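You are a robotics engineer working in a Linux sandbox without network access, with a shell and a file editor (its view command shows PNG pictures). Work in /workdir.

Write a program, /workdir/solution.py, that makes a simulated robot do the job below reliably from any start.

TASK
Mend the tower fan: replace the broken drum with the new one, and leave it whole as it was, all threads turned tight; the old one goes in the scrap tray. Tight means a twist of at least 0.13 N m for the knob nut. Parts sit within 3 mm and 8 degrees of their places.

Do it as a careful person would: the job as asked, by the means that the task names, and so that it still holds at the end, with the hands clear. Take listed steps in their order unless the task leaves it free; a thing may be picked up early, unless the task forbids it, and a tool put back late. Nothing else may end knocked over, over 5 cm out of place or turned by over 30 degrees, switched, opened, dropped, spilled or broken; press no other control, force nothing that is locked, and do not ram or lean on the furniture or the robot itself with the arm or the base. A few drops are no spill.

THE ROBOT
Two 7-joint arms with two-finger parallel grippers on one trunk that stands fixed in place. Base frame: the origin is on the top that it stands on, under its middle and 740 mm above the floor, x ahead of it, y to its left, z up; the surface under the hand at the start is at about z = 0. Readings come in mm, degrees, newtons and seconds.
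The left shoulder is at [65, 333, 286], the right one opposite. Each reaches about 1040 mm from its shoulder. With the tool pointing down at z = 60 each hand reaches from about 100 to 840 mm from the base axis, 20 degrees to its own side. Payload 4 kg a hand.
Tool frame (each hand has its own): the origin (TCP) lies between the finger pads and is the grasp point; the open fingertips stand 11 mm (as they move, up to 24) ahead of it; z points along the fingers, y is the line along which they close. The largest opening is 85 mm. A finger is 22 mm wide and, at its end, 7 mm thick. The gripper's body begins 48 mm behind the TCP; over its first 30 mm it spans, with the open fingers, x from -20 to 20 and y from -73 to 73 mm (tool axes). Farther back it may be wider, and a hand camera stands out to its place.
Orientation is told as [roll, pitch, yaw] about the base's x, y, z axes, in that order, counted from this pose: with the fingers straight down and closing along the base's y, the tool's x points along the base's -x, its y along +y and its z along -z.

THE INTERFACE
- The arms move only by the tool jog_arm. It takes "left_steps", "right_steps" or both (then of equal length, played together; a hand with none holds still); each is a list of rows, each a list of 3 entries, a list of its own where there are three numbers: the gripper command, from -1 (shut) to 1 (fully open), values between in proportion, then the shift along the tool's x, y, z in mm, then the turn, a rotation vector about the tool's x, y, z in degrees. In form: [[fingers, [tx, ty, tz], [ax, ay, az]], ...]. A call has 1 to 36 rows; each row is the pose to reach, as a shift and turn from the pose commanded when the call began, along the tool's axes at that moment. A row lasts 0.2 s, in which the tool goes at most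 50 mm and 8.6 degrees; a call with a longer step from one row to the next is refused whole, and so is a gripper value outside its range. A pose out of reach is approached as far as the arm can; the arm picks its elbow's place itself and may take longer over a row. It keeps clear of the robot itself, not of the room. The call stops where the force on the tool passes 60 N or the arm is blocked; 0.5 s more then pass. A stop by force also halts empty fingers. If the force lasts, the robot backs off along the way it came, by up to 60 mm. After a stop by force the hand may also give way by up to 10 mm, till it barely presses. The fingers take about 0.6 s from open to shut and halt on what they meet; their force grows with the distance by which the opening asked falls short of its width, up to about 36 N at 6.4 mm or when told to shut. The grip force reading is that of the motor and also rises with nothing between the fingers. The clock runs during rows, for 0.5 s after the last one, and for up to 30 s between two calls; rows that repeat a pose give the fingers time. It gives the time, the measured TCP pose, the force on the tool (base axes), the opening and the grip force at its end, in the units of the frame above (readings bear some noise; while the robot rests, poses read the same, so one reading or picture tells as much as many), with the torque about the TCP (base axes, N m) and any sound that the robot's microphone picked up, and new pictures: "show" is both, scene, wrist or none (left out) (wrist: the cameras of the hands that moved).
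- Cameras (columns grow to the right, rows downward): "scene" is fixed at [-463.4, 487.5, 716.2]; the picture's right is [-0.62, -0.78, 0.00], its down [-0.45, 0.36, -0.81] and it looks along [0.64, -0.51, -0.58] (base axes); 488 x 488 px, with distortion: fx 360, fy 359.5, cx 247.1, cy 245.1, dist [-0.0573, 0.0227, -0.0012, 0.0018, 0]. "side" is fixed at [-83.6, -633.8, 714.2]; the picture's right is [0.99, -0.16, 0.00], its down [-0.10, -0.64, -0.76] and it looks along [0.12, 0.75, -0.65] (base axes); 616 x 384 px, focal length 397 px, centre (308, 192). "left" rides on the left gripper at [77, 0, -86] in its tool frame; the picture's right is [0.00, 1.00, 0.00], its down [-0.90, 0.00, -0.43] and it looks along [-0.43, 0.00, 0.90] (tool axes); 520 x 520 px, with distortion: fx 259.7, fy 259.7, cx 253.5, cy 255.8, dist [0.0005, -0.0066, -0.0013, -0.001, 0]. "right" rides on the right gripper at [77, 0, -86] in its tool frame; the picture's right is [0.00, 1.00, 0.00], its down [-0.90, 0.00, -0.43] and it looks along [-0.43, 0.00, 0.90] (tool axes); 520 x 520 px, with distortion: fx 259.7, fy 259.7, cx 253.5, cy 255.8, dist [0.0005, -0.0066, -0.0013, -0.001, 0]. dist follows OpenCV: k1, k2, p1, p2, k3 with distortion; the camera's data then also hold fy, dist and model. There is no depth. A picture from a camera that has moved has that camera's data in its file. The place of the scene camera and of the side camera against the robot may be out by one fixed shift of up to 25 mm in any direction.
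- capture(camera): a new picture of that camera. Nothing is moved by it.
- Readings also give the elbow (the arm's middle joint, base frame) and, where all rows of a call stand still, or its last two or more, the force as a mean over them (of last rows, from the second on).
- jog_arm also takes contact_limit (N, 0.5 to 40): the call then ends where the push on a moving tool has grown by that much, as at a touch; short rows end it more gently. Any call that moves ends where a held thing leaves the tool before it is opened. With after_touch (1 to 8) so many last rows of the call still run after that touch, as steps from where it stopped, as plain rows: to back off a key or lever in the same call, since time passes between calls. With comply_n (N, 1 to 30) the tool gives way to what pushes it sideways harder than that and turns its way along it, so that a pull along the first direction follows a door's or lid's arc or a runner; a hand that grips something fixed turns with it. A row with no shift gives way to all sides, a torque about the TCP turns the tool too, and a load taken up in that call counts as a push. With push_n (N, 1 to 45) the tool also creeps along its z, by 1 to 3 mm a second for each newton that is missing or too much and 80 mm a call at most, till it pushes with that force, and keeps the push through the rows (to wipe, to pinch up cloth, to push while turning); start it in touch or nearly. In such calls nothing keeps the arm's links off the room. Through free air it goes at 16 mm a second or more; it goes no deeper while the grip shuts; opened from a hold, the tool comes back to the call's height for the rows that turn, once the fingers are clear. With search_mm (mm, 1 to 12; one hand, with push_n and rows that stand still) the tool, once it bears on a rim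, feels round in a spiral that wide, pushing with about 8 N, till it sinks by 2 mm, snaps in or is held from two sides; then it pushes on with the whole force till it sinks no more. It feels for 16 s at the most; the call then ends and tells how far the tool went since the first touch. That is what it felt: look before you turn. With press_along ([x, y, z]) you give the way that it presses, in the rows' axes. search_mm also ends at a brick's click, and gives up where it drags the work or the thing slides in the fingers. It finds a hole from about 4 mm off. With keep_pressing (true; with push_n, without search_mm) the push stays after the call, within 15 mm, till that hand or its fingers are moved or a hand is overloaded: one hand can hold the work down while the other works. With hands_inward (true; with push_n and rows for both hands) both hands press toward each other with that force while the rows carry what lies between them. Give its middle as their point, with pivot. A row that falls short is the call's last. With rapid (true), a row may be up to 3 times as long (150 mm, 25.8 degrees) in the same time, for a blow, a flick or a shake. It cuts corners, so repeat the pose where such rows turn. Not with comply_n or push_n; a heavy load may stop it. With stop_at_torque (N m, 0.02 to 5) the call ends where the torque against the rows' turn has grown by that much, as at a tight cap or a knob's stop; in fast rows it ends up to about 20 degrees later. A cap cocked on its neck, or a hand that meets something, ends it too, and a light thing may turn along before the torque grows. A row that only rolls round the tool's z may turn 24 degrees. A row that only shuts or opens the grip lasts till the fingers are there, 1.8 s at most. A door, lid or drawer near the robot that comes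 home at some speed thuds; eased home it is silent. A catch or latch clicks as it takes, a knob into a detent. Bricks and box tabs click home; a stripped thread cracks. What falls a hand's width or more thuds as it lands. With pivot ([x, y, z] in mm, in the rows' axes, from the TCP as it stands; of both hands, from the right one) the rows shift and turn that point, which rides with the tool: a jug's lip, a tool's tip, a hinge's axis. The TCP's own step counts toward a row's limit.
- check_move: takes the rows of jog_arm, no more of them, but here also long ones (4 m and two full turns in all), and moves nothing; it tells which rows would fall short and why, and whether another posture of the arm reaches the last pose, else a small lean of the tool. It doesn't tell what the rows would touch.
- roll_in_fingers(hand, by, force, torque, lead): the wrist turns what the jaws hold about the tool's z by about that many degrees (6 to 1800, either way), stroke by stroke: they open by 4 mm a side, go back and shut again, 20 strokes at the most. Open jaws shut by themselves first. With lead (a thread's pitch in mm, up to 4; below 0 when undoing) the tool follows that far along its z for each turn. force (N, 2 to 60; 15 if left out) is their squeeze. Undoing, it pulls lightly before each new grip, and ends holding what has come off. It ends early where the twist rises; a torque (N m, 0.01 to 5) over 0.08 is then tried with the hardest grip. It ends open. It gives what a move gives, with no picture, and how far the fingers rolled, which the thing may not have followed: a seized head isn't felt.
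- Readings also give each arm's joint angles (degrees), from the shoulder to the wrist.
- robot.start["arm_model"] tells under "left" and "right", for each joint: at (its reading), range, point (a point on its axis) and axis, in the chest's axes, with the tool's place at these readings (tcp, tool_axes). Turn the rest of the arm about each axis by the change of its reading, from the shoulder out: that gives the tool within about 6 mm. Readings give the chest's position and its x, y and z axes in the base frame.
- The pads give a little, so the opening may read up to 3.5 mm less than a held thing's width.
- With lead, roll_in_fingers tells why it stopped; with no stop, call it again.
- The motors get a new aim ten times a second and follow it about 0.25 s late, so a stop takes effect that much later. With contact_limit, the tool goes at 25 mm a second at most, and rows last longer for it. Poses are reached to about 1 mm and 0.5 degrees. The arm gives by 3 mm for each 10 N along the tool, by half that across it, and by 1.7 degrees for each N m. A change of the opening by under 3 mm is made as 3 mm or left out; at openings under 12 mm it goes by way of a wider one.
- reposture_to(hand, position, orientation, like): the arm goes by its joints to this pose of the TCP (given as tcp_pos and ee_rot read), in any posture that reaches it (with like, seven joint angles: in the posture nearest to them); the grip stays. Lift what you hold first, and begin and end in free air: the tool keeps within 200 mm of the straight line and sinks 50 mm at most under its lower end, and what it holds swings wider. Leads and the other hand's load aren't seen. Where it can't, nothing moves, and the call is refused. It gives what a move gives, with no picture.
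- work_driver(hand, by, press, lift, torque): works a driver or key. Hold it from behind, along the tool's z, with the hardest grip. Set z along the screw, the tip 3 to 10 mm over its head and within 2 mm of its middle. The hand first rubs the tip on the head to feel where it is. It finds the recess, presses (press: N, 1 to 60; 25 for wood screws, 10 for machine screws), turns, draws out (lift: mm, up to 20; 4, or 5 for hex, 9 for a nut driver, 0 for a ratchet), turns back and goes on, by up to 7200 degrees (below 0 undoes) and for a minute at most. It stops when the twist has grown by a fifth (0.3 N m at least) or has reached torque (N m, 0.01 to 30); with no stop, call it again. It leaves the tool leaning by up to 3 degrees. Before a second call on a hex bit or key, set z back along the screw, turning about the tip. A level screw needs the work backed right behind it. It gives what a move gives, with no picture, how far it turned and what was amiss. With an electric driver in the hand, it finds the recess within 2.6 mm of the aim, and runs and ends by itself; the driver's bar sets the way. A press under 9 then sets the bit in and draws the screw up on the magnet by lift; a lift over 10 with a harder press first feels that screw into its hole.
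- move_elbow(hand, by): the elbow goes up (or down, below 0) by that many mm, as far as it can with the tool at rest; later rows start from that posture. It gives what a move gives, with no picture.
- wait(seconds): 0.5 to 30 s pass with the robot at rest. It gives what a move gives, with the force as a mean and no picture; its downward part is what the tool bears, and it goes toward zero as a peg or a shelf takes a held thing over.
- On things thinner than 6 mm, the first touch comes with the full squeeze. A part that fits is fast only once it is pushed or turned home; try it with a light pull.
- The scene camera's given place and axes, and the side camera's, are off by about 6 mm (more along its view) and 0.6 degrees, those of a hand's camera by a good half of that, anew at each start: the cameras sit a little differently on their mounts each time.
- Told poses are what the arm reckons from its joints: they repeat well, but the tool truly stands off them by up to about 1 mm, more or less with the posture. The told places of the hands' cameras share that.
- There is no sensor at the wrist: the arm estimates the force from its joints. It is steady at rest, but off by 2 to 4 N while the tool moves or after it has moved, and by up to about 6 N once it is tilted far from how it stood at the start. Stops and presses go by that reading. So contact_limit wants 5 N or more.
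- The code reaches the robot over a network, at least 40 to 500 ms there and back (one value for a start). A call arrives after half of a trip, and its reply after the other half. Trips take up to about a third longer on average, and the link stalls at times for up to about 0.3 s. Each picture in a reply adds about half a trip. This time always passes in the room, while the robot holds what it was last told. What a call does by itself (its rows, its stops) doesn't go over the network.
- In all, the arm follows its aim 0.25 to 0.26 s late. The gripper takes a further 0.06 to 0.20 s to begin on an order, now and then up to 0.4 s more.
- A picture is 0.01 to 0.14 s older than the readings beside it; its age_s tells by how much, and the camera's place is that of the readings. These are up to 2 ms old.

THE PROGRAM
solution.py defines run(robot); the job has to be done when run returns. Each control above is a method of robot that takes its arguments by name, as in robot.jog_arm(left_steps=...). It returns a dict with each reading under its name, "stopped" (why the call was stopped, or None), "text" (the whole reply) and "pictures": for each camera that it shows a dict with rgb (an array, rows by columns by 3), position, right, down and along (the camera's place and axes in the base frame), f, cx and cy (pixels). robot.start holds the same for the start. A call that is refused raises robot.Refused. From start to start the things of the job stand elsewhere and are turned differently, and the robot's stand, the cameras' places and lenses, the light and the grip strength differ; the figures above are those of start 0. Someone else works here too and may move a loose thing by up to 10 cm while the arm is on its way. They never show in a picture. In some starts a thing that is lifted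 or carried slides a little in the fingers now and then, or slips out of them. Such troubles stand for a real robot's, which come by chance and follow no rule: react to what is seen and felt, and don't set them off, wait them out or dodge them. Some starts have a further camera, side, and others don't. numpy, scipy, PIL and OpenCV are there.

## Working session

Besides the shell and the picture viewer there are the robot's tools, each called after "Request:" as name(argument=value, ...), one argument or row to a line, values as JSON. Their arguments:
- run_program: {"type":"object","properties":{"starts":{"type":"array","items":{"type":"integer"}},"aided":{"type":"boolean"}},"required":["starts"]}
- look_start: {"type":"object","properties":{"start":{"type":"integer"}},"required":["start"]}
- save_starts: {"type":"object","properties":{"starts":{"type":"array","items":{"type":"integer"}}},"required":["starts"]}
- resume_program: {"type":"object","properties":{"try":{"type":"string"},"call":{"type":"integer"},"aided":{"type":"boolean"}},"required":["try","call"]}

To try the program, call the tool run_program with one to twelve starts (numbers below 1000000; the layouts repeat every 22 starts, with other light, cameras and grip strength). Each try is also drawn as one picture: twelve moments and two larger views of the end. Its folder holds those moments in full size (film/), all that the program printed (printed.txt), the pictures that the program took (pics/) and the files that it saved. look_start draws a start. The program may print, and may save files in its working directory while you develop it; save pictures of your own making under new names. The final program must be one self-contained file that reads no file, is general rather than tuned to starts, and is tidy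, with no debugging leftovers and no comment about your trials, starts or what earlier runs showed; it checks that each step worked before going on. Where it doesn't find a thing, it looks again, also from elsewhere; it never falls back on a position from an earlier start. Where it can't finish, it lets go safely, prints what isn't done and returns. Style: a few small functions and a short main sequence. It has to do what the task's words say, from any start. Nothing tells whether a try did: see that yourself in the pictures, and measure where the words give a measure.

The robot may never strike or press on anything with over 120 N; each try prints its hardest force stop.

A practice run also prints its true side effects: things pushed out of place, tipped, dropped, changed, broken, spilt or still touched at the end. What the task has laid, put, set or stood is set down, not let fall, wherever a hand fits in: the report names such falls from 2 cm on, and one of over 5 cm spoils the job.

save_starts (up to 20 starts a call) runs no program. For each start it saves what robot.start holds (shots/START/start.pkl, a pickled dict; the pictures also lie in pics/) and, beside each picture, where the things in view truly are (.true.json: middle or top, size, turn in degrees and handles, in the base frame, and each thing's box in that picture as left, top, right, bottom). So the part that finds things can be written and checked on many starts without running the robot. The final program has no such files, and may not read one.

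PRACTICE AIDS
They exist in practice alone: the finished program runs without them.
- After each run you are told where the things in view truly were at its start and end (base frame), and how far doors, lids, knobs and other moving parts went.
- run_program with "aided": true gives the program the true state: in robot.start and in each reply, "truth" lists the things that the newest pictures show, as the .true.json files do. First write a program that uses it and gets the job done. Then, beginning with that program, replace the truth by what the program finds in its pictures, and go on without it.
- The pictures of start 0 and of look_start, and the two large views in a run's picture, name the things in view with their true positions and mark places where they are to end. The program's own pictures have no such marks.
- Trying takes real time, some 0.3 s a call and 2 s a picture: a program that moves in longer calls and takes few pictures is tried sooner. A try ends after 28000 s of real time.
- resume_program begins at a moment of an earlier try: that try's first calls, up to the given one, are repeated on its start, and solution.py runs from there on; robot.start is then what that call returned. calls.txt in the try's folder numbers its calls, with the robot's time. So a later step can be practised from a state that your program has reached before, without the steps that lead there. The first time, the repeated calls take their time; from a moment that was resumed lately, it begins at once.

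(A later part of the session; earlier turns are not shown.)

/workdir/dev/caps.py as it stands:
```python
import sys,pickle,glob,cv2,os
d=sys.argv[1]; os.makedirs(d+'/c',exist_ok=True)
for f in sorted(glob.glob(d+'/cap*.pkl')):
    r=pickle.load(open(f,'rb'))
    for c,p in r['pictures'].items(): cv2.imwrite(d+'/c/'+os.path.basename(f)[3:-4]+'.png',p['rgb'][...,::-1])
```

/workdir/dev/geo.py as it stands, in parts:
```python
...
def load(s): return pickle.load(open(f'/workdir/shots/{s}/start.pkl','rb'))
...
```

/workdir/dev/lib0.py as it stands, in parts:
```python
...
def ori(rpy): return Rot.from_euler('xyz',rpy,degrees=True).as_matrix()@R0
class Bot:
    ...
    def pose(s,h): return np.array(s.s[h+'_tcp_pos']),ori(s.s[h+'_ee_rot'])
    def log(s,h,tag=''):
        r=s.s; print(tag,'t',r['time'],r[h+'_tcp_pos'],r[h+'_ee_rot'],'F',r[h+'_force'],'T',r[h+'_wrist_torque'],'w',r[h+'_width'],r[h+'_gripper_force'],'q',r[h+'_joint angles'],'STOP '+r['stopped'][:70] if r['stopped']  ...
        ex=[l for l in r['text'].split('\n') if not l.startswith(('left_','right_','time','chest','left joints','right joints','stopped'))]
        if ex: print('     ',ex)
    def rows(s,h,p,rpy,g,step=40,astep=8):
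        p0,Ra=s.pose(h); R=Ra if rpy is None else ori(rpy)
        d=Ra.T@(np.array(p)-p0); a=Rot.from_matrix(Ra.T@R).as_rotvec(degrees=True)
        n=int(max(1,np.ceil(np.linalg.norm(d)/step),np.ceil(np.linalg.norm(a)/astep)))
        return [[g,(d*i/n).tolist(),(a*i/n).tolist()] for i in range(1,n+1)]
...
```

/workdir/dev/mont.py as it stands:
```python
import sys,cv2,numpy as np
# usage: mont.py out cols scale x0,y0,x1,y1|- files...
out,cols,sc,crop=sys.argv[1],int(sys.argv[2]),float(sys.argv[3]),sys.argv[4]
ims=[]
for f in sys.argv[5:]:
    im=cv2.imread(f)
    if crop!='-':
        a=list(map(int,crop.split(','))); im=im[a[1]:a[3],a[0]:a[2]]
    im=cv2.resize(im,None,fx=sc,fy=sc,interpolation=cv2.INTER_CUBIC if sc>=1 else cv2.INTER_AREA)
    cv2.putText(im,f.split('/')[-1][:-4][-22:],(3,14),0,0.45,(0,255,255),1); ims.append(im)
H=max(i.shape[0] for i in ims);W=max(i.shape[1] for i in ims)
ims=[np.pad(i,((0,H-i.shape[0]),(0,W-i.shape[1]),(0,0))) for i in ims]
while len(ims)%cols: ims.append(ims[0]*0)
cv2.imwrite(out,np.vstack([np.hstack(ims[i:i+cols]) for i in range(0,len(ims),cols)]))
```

```bash
cd /workdir; python3 dev/mont.py pics/m.png 2 1.3 - shots/1/pics/000_scene.png shots/1/pics/000_side.png shots/1/pics/000_left.png shots/1/pics/000_right.png; ls runs/003_start1 runs/003_start1/c runs/007_start1/c; python3 dev/mont.py pics/m2.png 3 1 - runs/003_start1/c/*.png
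```

```text
runs/003_start1:
calls.txt
cap01_right.pkl
cap02_right.pkl
cap03_right.pkl
cap04_right.pkl
cap05_right.pkl
cap06_right.pkl
cap07_right.pkl
cap08_right.pkl
cap09_right.pkl
cap10_right.pkl
film
film.png
pics
printed.txt
solution.py

runs/007_start1/c:
01_right.png
02_right.png
03_right.png
04_right.png
05_right.png
06_right.png
07_right.png
08_right.png
09_right.png
10_right.png
11_right.png
12_right.png
13_right.png
14_right.png
15_right.png
16_right.png
17_right.png
18_right.png
19_right.png
20_right.png
21_right.pngls: cannot access 'runs/003_start1/c': No such file or directory
[ WARN:0@0.012] global loadsave.cpp:275 findDecoder imread_('runs/003_start1/c/*.png'): can't open/read file: check file path/integrity
Traceback (most recent call last):
  File "/workdir/dev/mont.py", line 9, in <module>
    im=cv2.resize(im,None,fx=sc,fy=sc,interpolation=cv2.INTER_CUBIC if sc>=1 else cv2.INTER_AREA)
cv2.error: OpenCV(4.12.0) /io/opencv/modules/imgproc/src/resize.cpp:4208: error: (-215:Assertion failed) !ssize.empty() in function 'resize'
```

View /workdir/pics/m.png

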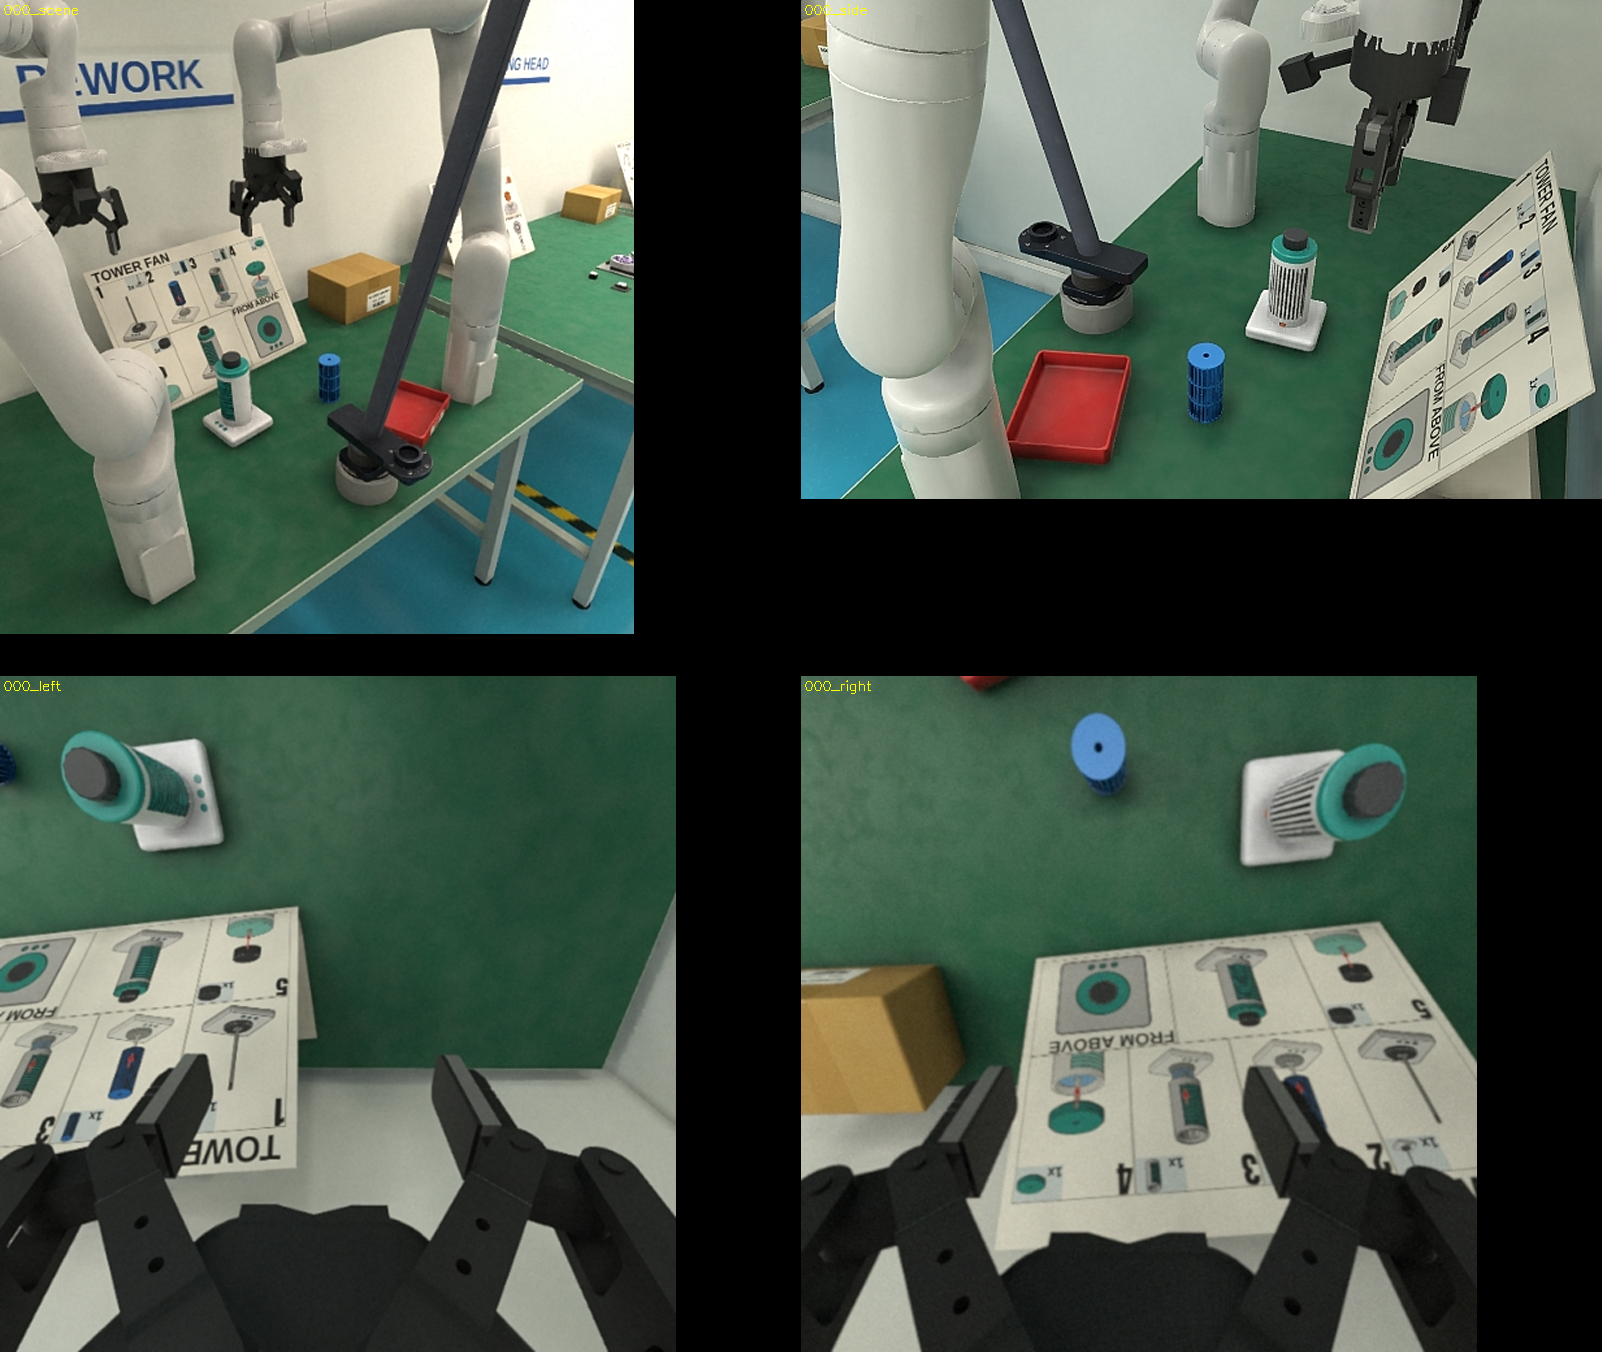

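View /workdir/pics/m2.png

```text
The path /workdir/pics/m2.png does not exist. Please provide a valid path.
```

```bash
cd /workdir; python3 dev/caps.py runs/003_start1; python3 dev/mont.py pics/m2.png 4 0.9 - runs/003_start1/c/*.png; python3 dev/mont.py pics/m3.png 4 0.9 - runs/007_start1/c/{02,05,06,07,09,10,12,13,14,16,17,20}_right.png; python3 dev/mont.py pics/m4.png 5 0.75 - $(for i in $(seq 0 21); do cp shots/$i/pics/000_scene.png pics/s_$i.png; echo pics/s_$i.png; done)
```

```text
(no output)
```

View /workdir/pics/m2.png

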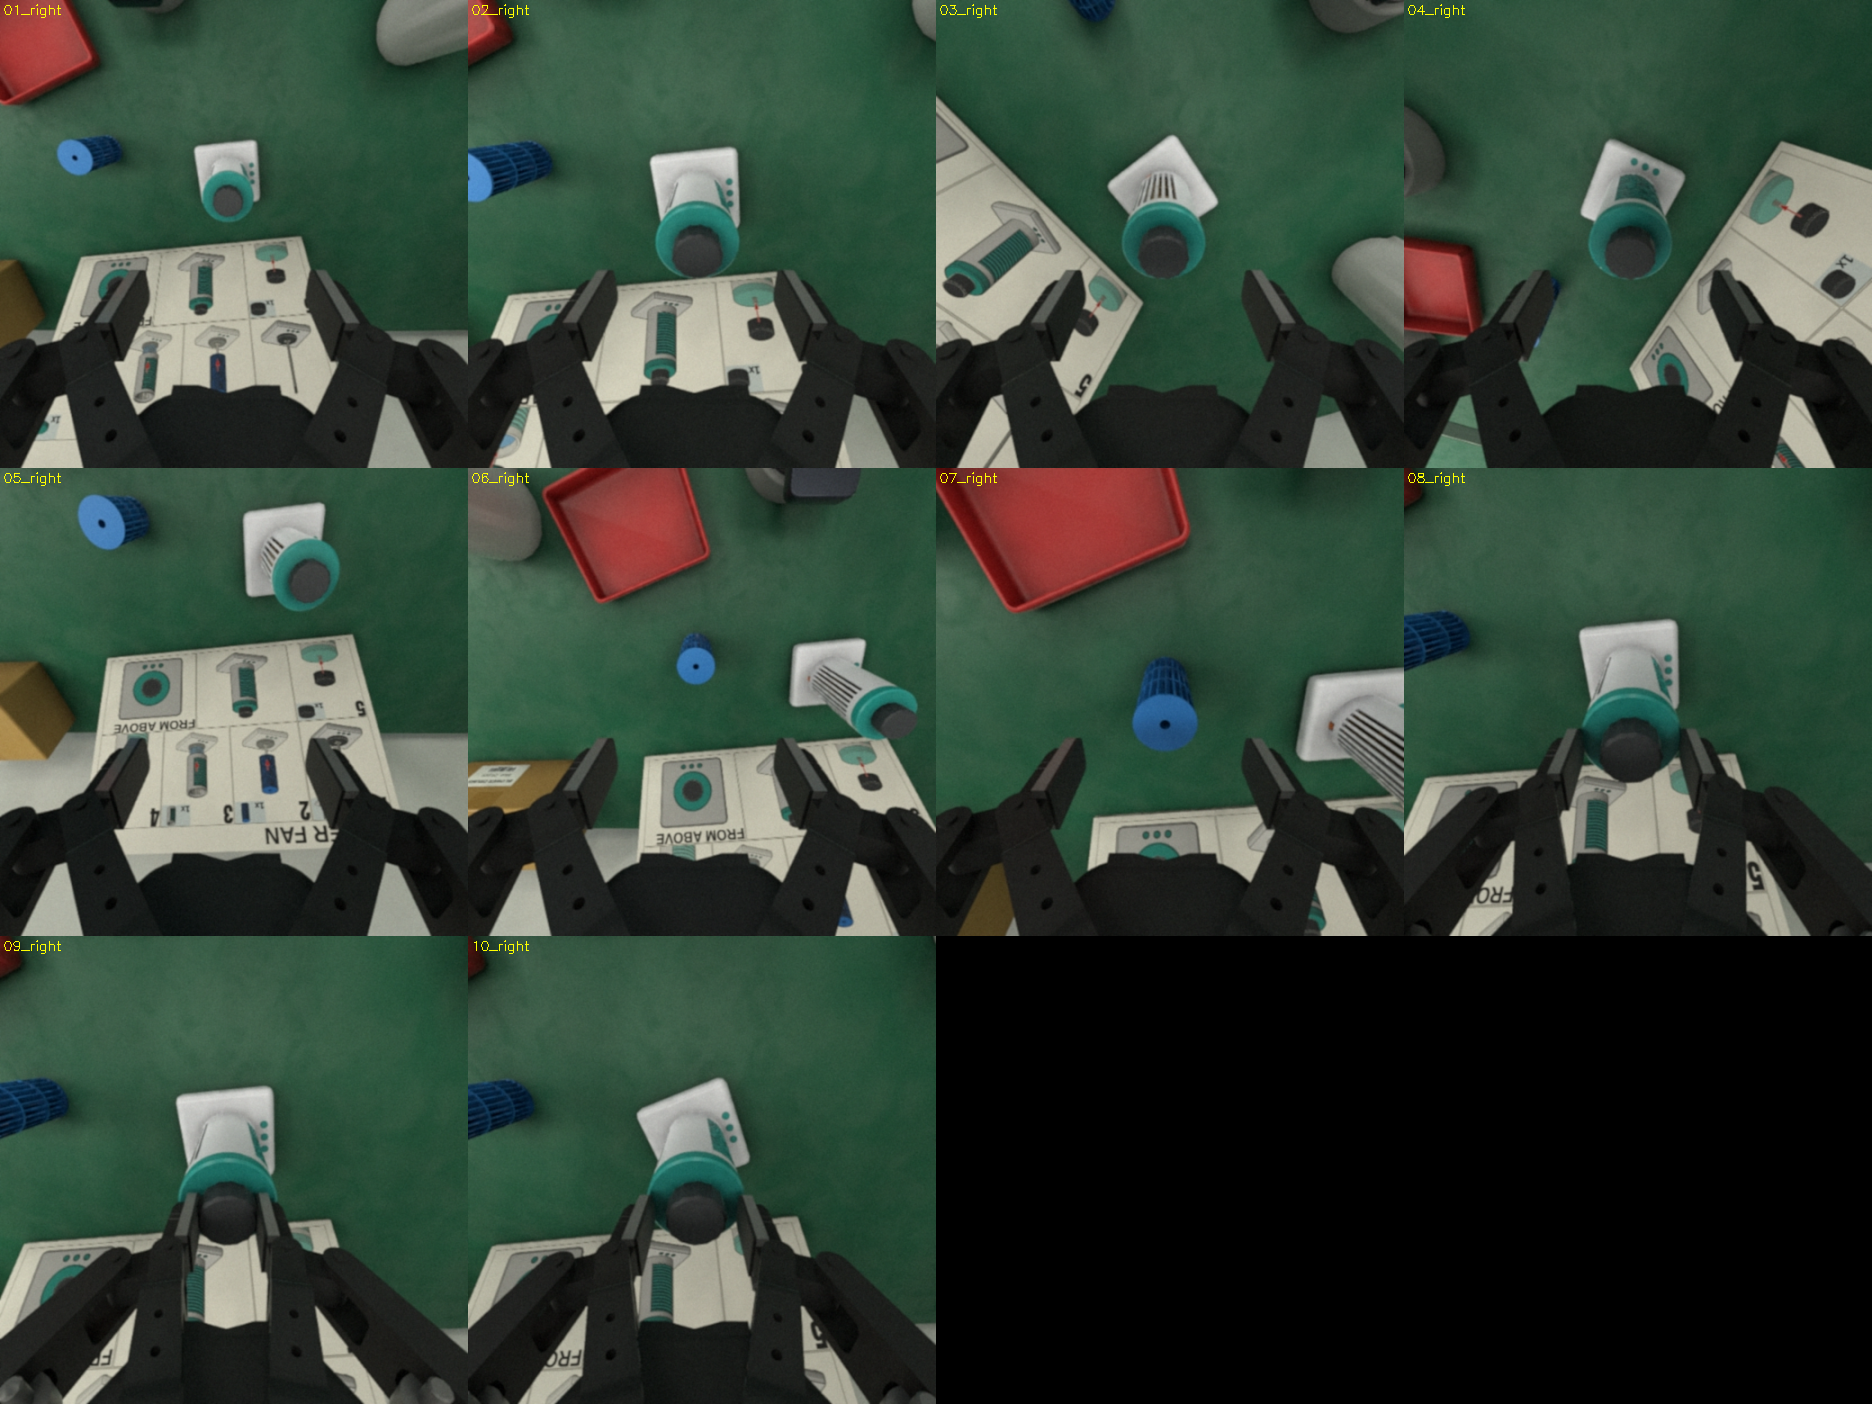

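View /workdir/pics/m3.png

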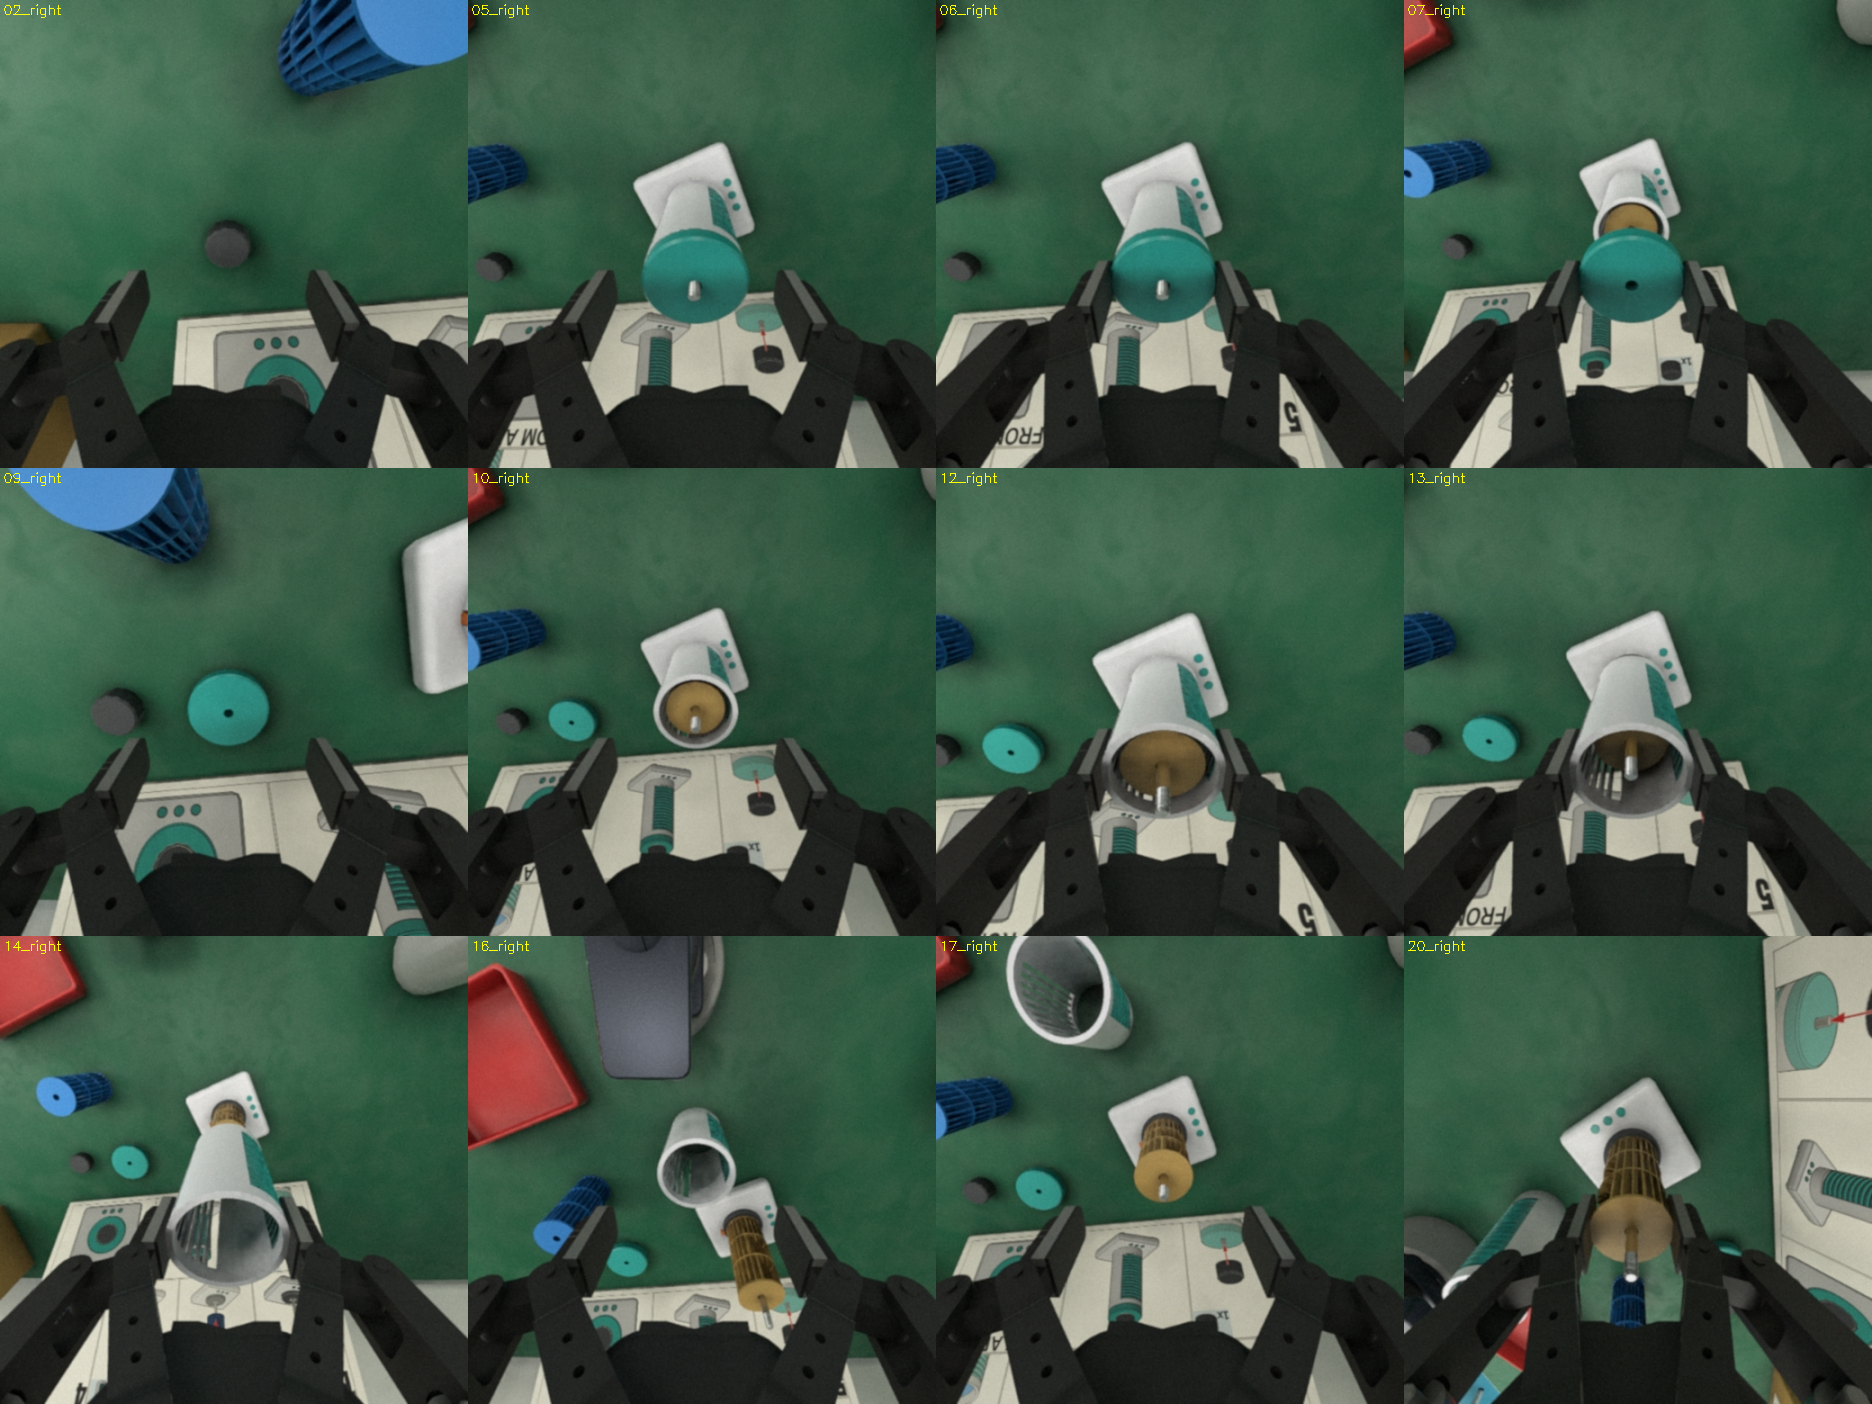

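View /workdir/pics/m4.png

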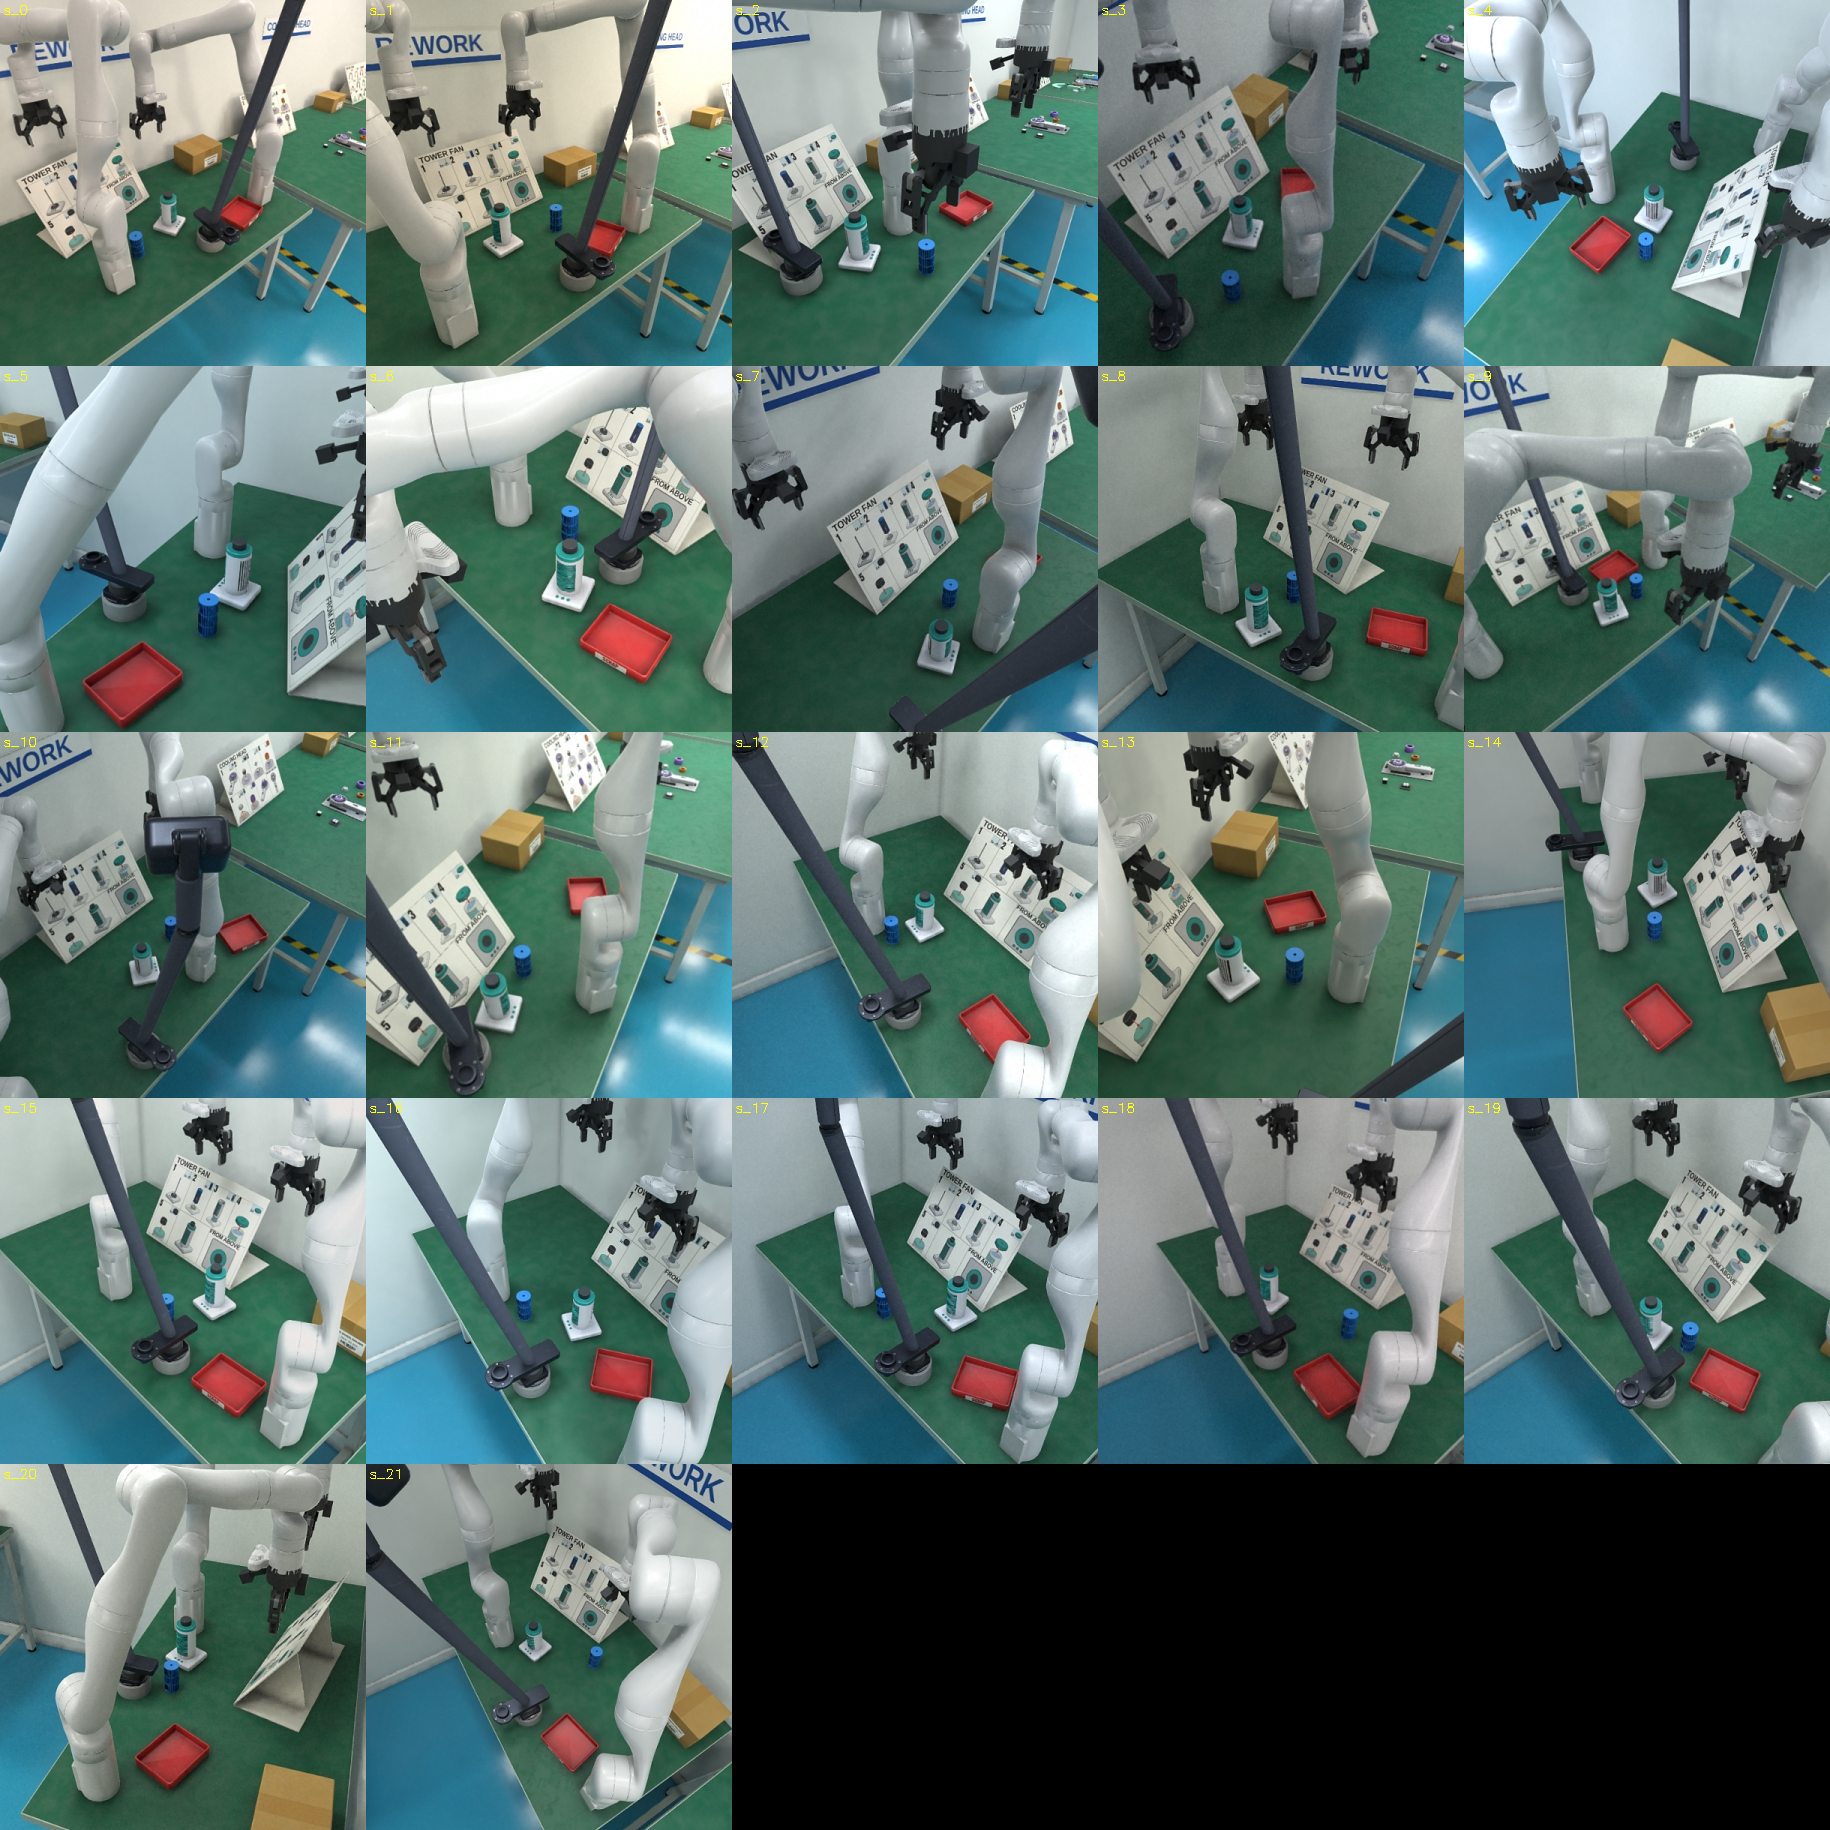

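```bash
cd /workdir; grep -h -i -A3 "check" runs/*/printed.txt | cut -c1-600 | head -40; echo ----; tail -5 runs/013_start1/printed.txt | cut -c1-400; python3 -c "
import pickle
r=pickle.load(open('runs/007_start1/cap07_right.pkl','rb')); print(r['text']); print(r['truth'])
"; cat shots/1/pics/000_right.json; ls runs/013_start1; head -c 1500 runs/013_start1/calls.txt
```

```text
----
   TRUTH 5 [('ob nut', [254.0, 90.0, 147.0], 157.0, 0), ('n foot', [254.0, 90.0, 74.0], -175.0, 0)]
on 38.0 yaw 170.2 z 161.9 F [2.7, -0.4, 4.9] T [-0.16, 0.34, 0.33] 31.5  []
on 39.1 yaw 165.5 z 161.8 F [1.5, -1.4, 6.1] T [-0.02, 0.26, 0.64] 31.2  []
on 40.2 yaw 160.7 z 161.6 F [0.8, -1.9, 4.6] T [0.04, 0.21, 0.54] 31.5  []
   TRUTH 6 [('ob nut', [254.0, 89.0, 147.0], 151.0, 0), ('n foot', [254.0, 89.0, 74.0], -176.0, 0)]
taken
[{'name': 'tower fan foot', 'centre': [255.0, 90.0, 74.0], 'size': [96.0, 96.0, 148.0], 'yaw': -157.0, 'tilt': 0, 'foot_top_z': [0.0, 148.0]}, {'name': 'drum', 'centre': [217.0, -101.0, 45.0], 'size': [42.0, 42.0, 90.0], 'yaw': -71.0, 'tilt': 0, 'foot_top_z': [0.0, 90.0]}, {'name': 'louvre sleeve', 'centre': [255.0, 90.0, 75.0], 'size': [58.0, 58.0, 106.0], 'yaw': -158.0, 'tilt': 0, 'foot_top_z': [22.0, 128.0]}, {'name': 'top plate', 'centre': [256.0, 90.0, 183.0], 'size': [58.0, 58.0, 14.0], 'yaw': -89.0, 'tilt': 0, 'foot_top_z': [175.0, 190.0]}, {'name': 'knob nut', 'centre': [333.0, -150.0, 9.0], 'size': [32.0, 32.0, 17.0], 'yaw': -57.0, 'tilt': 0, 'foot_top_z': [0.0, 17.0]}, {'name': 'broken drum', 'centre': [255.0, 90.0, 76.0], 'size': [42.0, 42.0, 90.0], 'yaw': -157.0, 'tilt': 0, 'foot_top_z': [31.0, 121.0]}, {'name': 'scrap tray', 'top': [74.0, -174.0, 4.0], 'size': [138.0, 108.0], 'yaw': -70.0}, {'name': 'tower fan leaflet', 'centre': [487.0, 24.0, 133.0], 'size':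 [420.0, 193.0, 265.0], 'yaw': -84.0, 'tilt': 0, 'foot_top_z': [0.0, 265.0]}, {'name': 'scrap tray', 'centre': [74.0, -174.0, 14.0], 'size': [150.0, 120.0, 28.0], 'yaw': -70.0, 'tilt': 0, 'foot_top_z': [0.0, 28.0]}]
{"position": [292.0, -75.2, 412.5], "right": [-0.0001, 1.0, 0.0033], "down": [0.9026, -0.0014, 0.4305], "along": [0.4305, 0.0031, -0.9026], "f": 259.7, "cx": 253.5, "cy": 255.8, "fy": 259.7, "dist": [0.0005, -0.0066, -0.0013, -0.001, 0], "model": "radial", "age_s": 0.025}calls.txt
cap01_right.pkl
cap02_right.pkl
cap03_right.pkl
cap04_right.pkl
cap05_right.pkl
cap06_right.pkl
film
film.png
pics
printed.txt
solution.py
1 2.5 s jog_arm
2 6.1 s jog_arm
3 7.4 s jog_arm
4 8.3 s jog_arm
5 9.9 s jog_arm
6 10.7 s jog_arm
7 12.4 s jog_arm
8 13.5 s jog_arm
9 14.6 s jog_arm
10 15.8 s jog_arm
11 16.9 s jog_arm
12 18.0 s jog_arm
13 19.1 s jog_arm
14 20.2 s jog_arm
15 21.3 s jog_arm
16 22.6 s jog_arm
17 22.8 s capture
18 23.9 s jog_arm
19 25.0 s jog_arm
20 26.1 s jog_arm
21 26.2 s capture
22 27.4 s jog_arm
23 28.5 s jog_arm
24 29.6 s jog_arm
25 29.7 s capture
26 30.9 s jog_arm
27 32.0 s jog_arm
28 33.0 s jog_arm
29 33.2 s capture
30 34.4 s jog_arm
31 35.5 s jog_arm
32 36.7 s jog_arm
33 36.9 s capture
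34 38.0 s jog_arm
35 39.1 s jog_arm
36 40.2 s jog_arm
37 40.4 s capture
```

```bash
cd /workdir; python3 dev/mont.py pics/m2.png 3 2.6 135,140,375,380 runs/003_start1/c/{03,04,07}_right.png runs/007_start1/c/{07,09,10,14,16,17}_right.png
```

```text
(no output)
```

View /workdir/pics/m2.png

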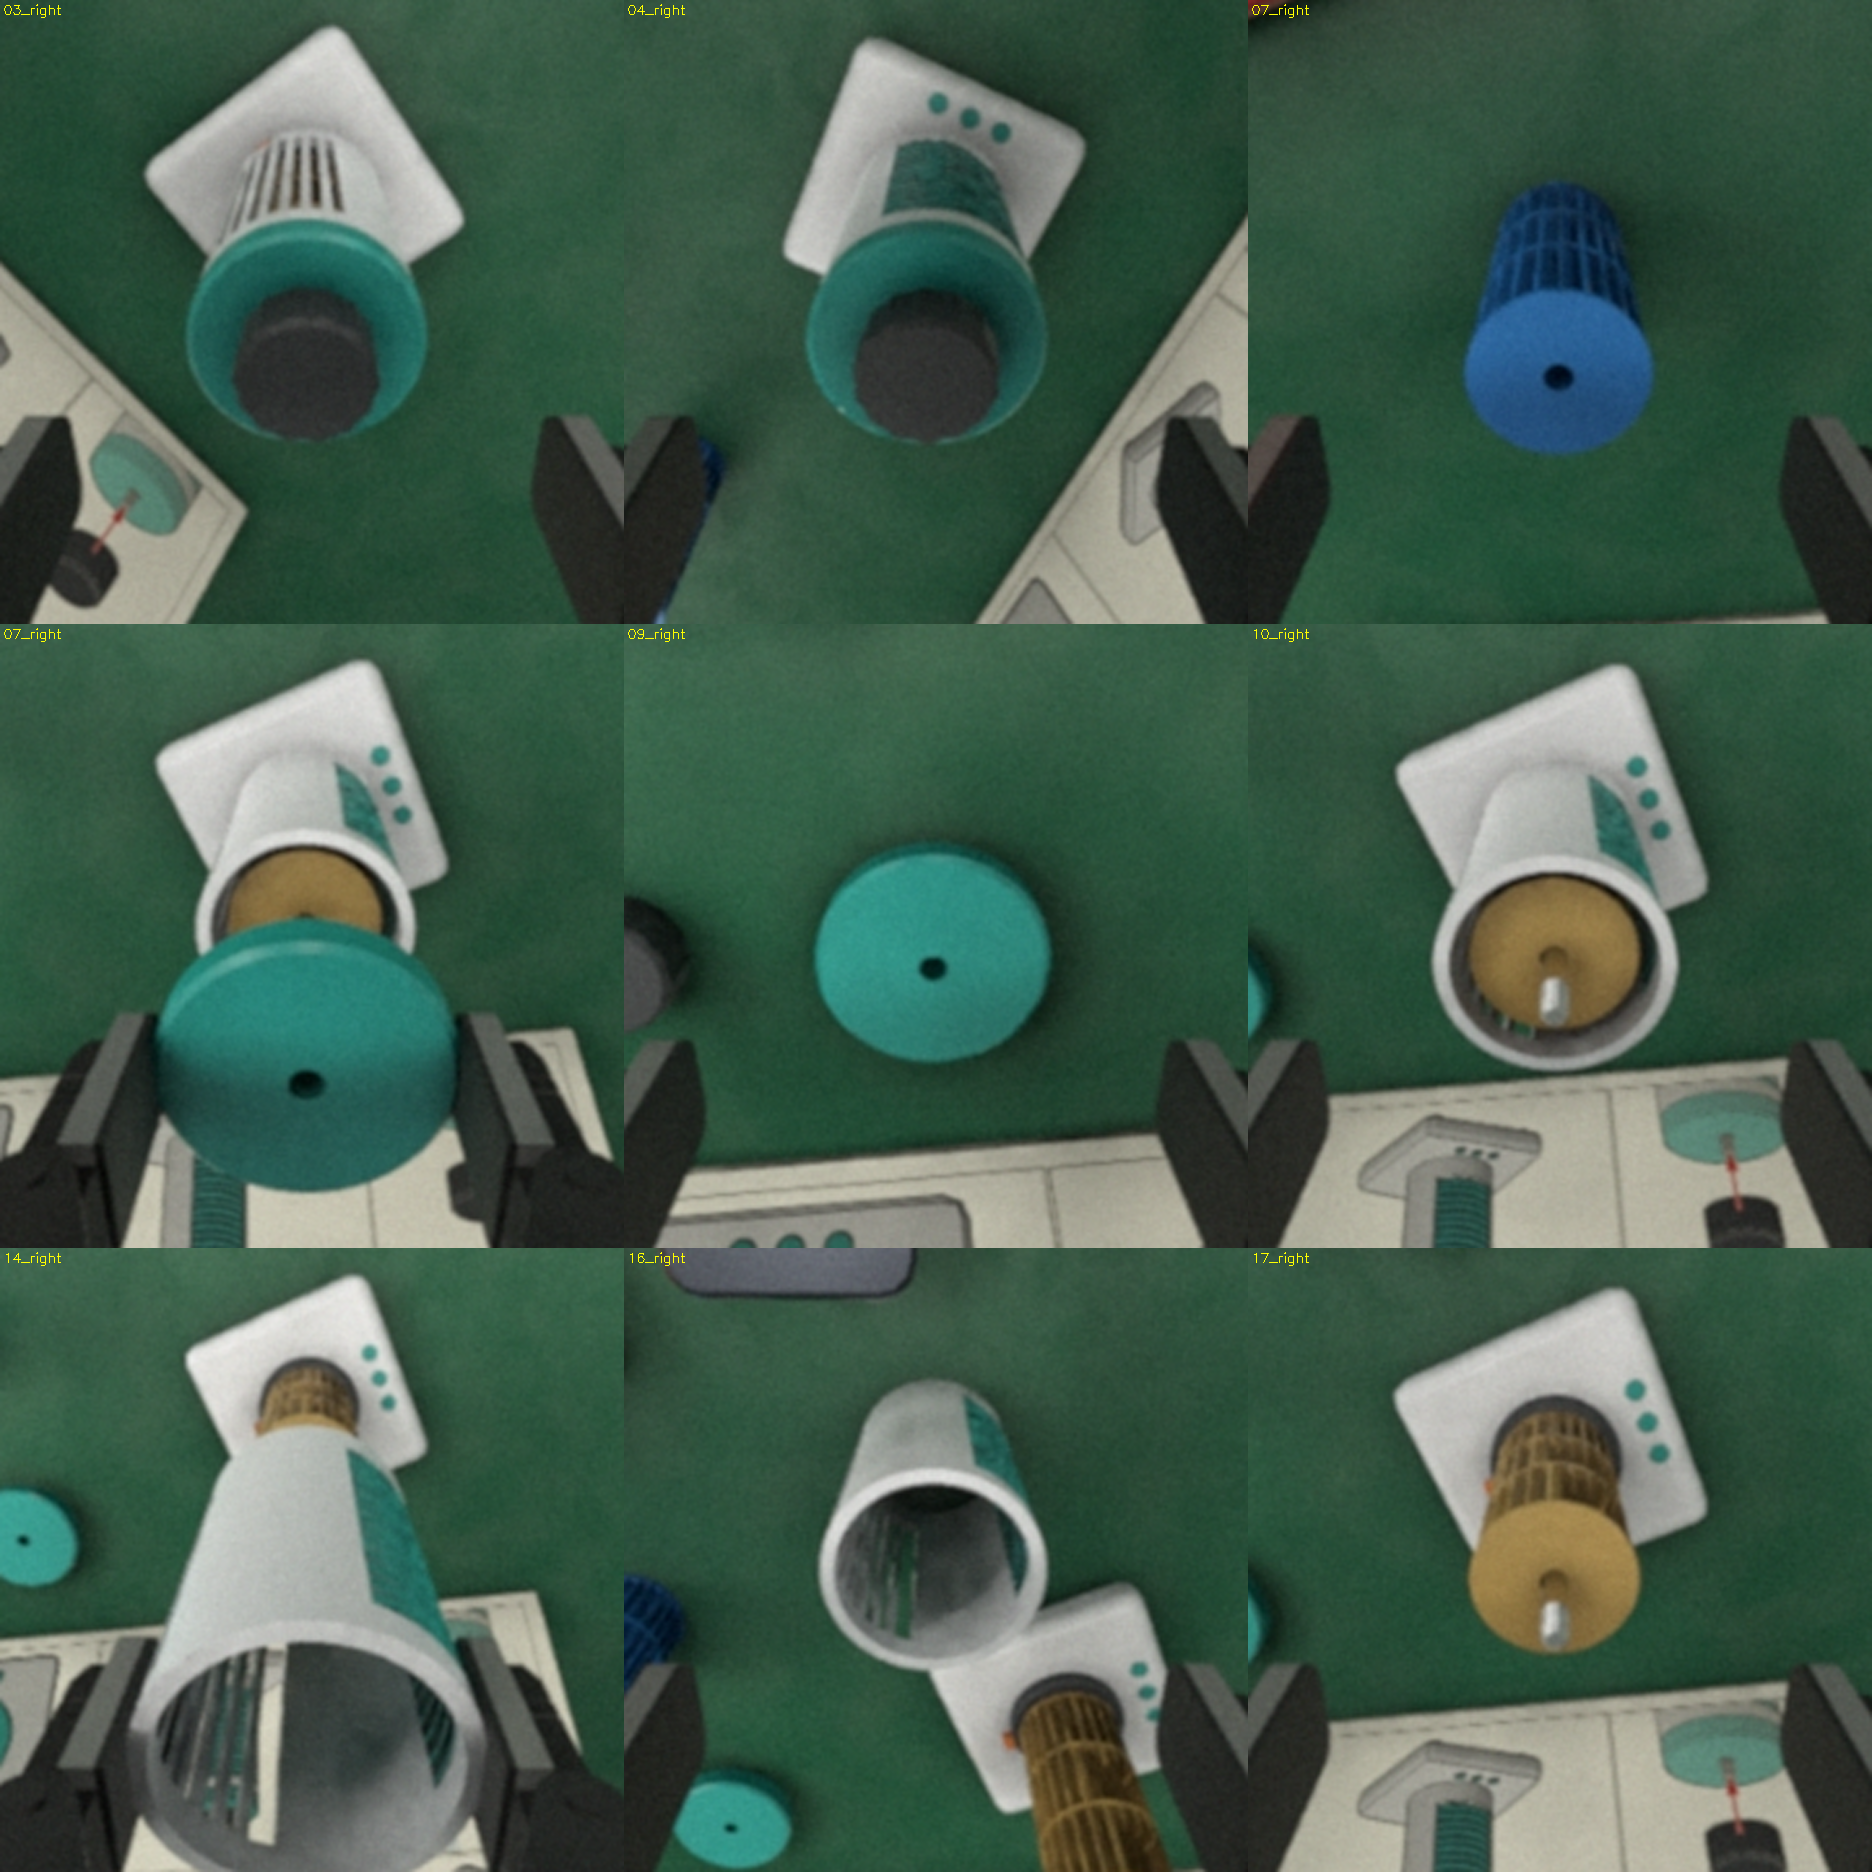

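```bash
cd /workdir; cat > dev/e20.py <<'E'
import time
def run(robot):
    b=Bot(robot); t=time.time()
    h='right'
    r=robot.move_elbow(hand=h,by=200); b.s=r; b.log(h,'elbow')
    def chk(tag,pts,rpy=None):
        p0,Ra=b.pose(h); rows=[]
        for p in pts:
            R=Ra if rpy is None else ori(rpy)
            rows.append([1.0,(Ra.T@(np.array(p)-p0)).tolist(),Rot.from_matrix(Ra.T@R).as_rotvec(degrees=True).tolist()])
        t0=time.time(); r=robot.check_move(right_steps=rows); print(tag,round(time.time()-t0,2),{k:v for k,v in r.items() if k!='truth'})
    chk('ok',[(350,0,300)])
    chk('mast',[(250,0,300),(250,0,100)]+[(250-10*i,0,100) for i in range(1,20)],[0,0,90])
    chk('far',[(900,0,300)])
    for i in range(3): b.s=robot.wait(seconds=3)
    print('real',t,time.time())
E
cat dev/lib0.py dev/e20.py > solution.py
```

```text
(no output)
```

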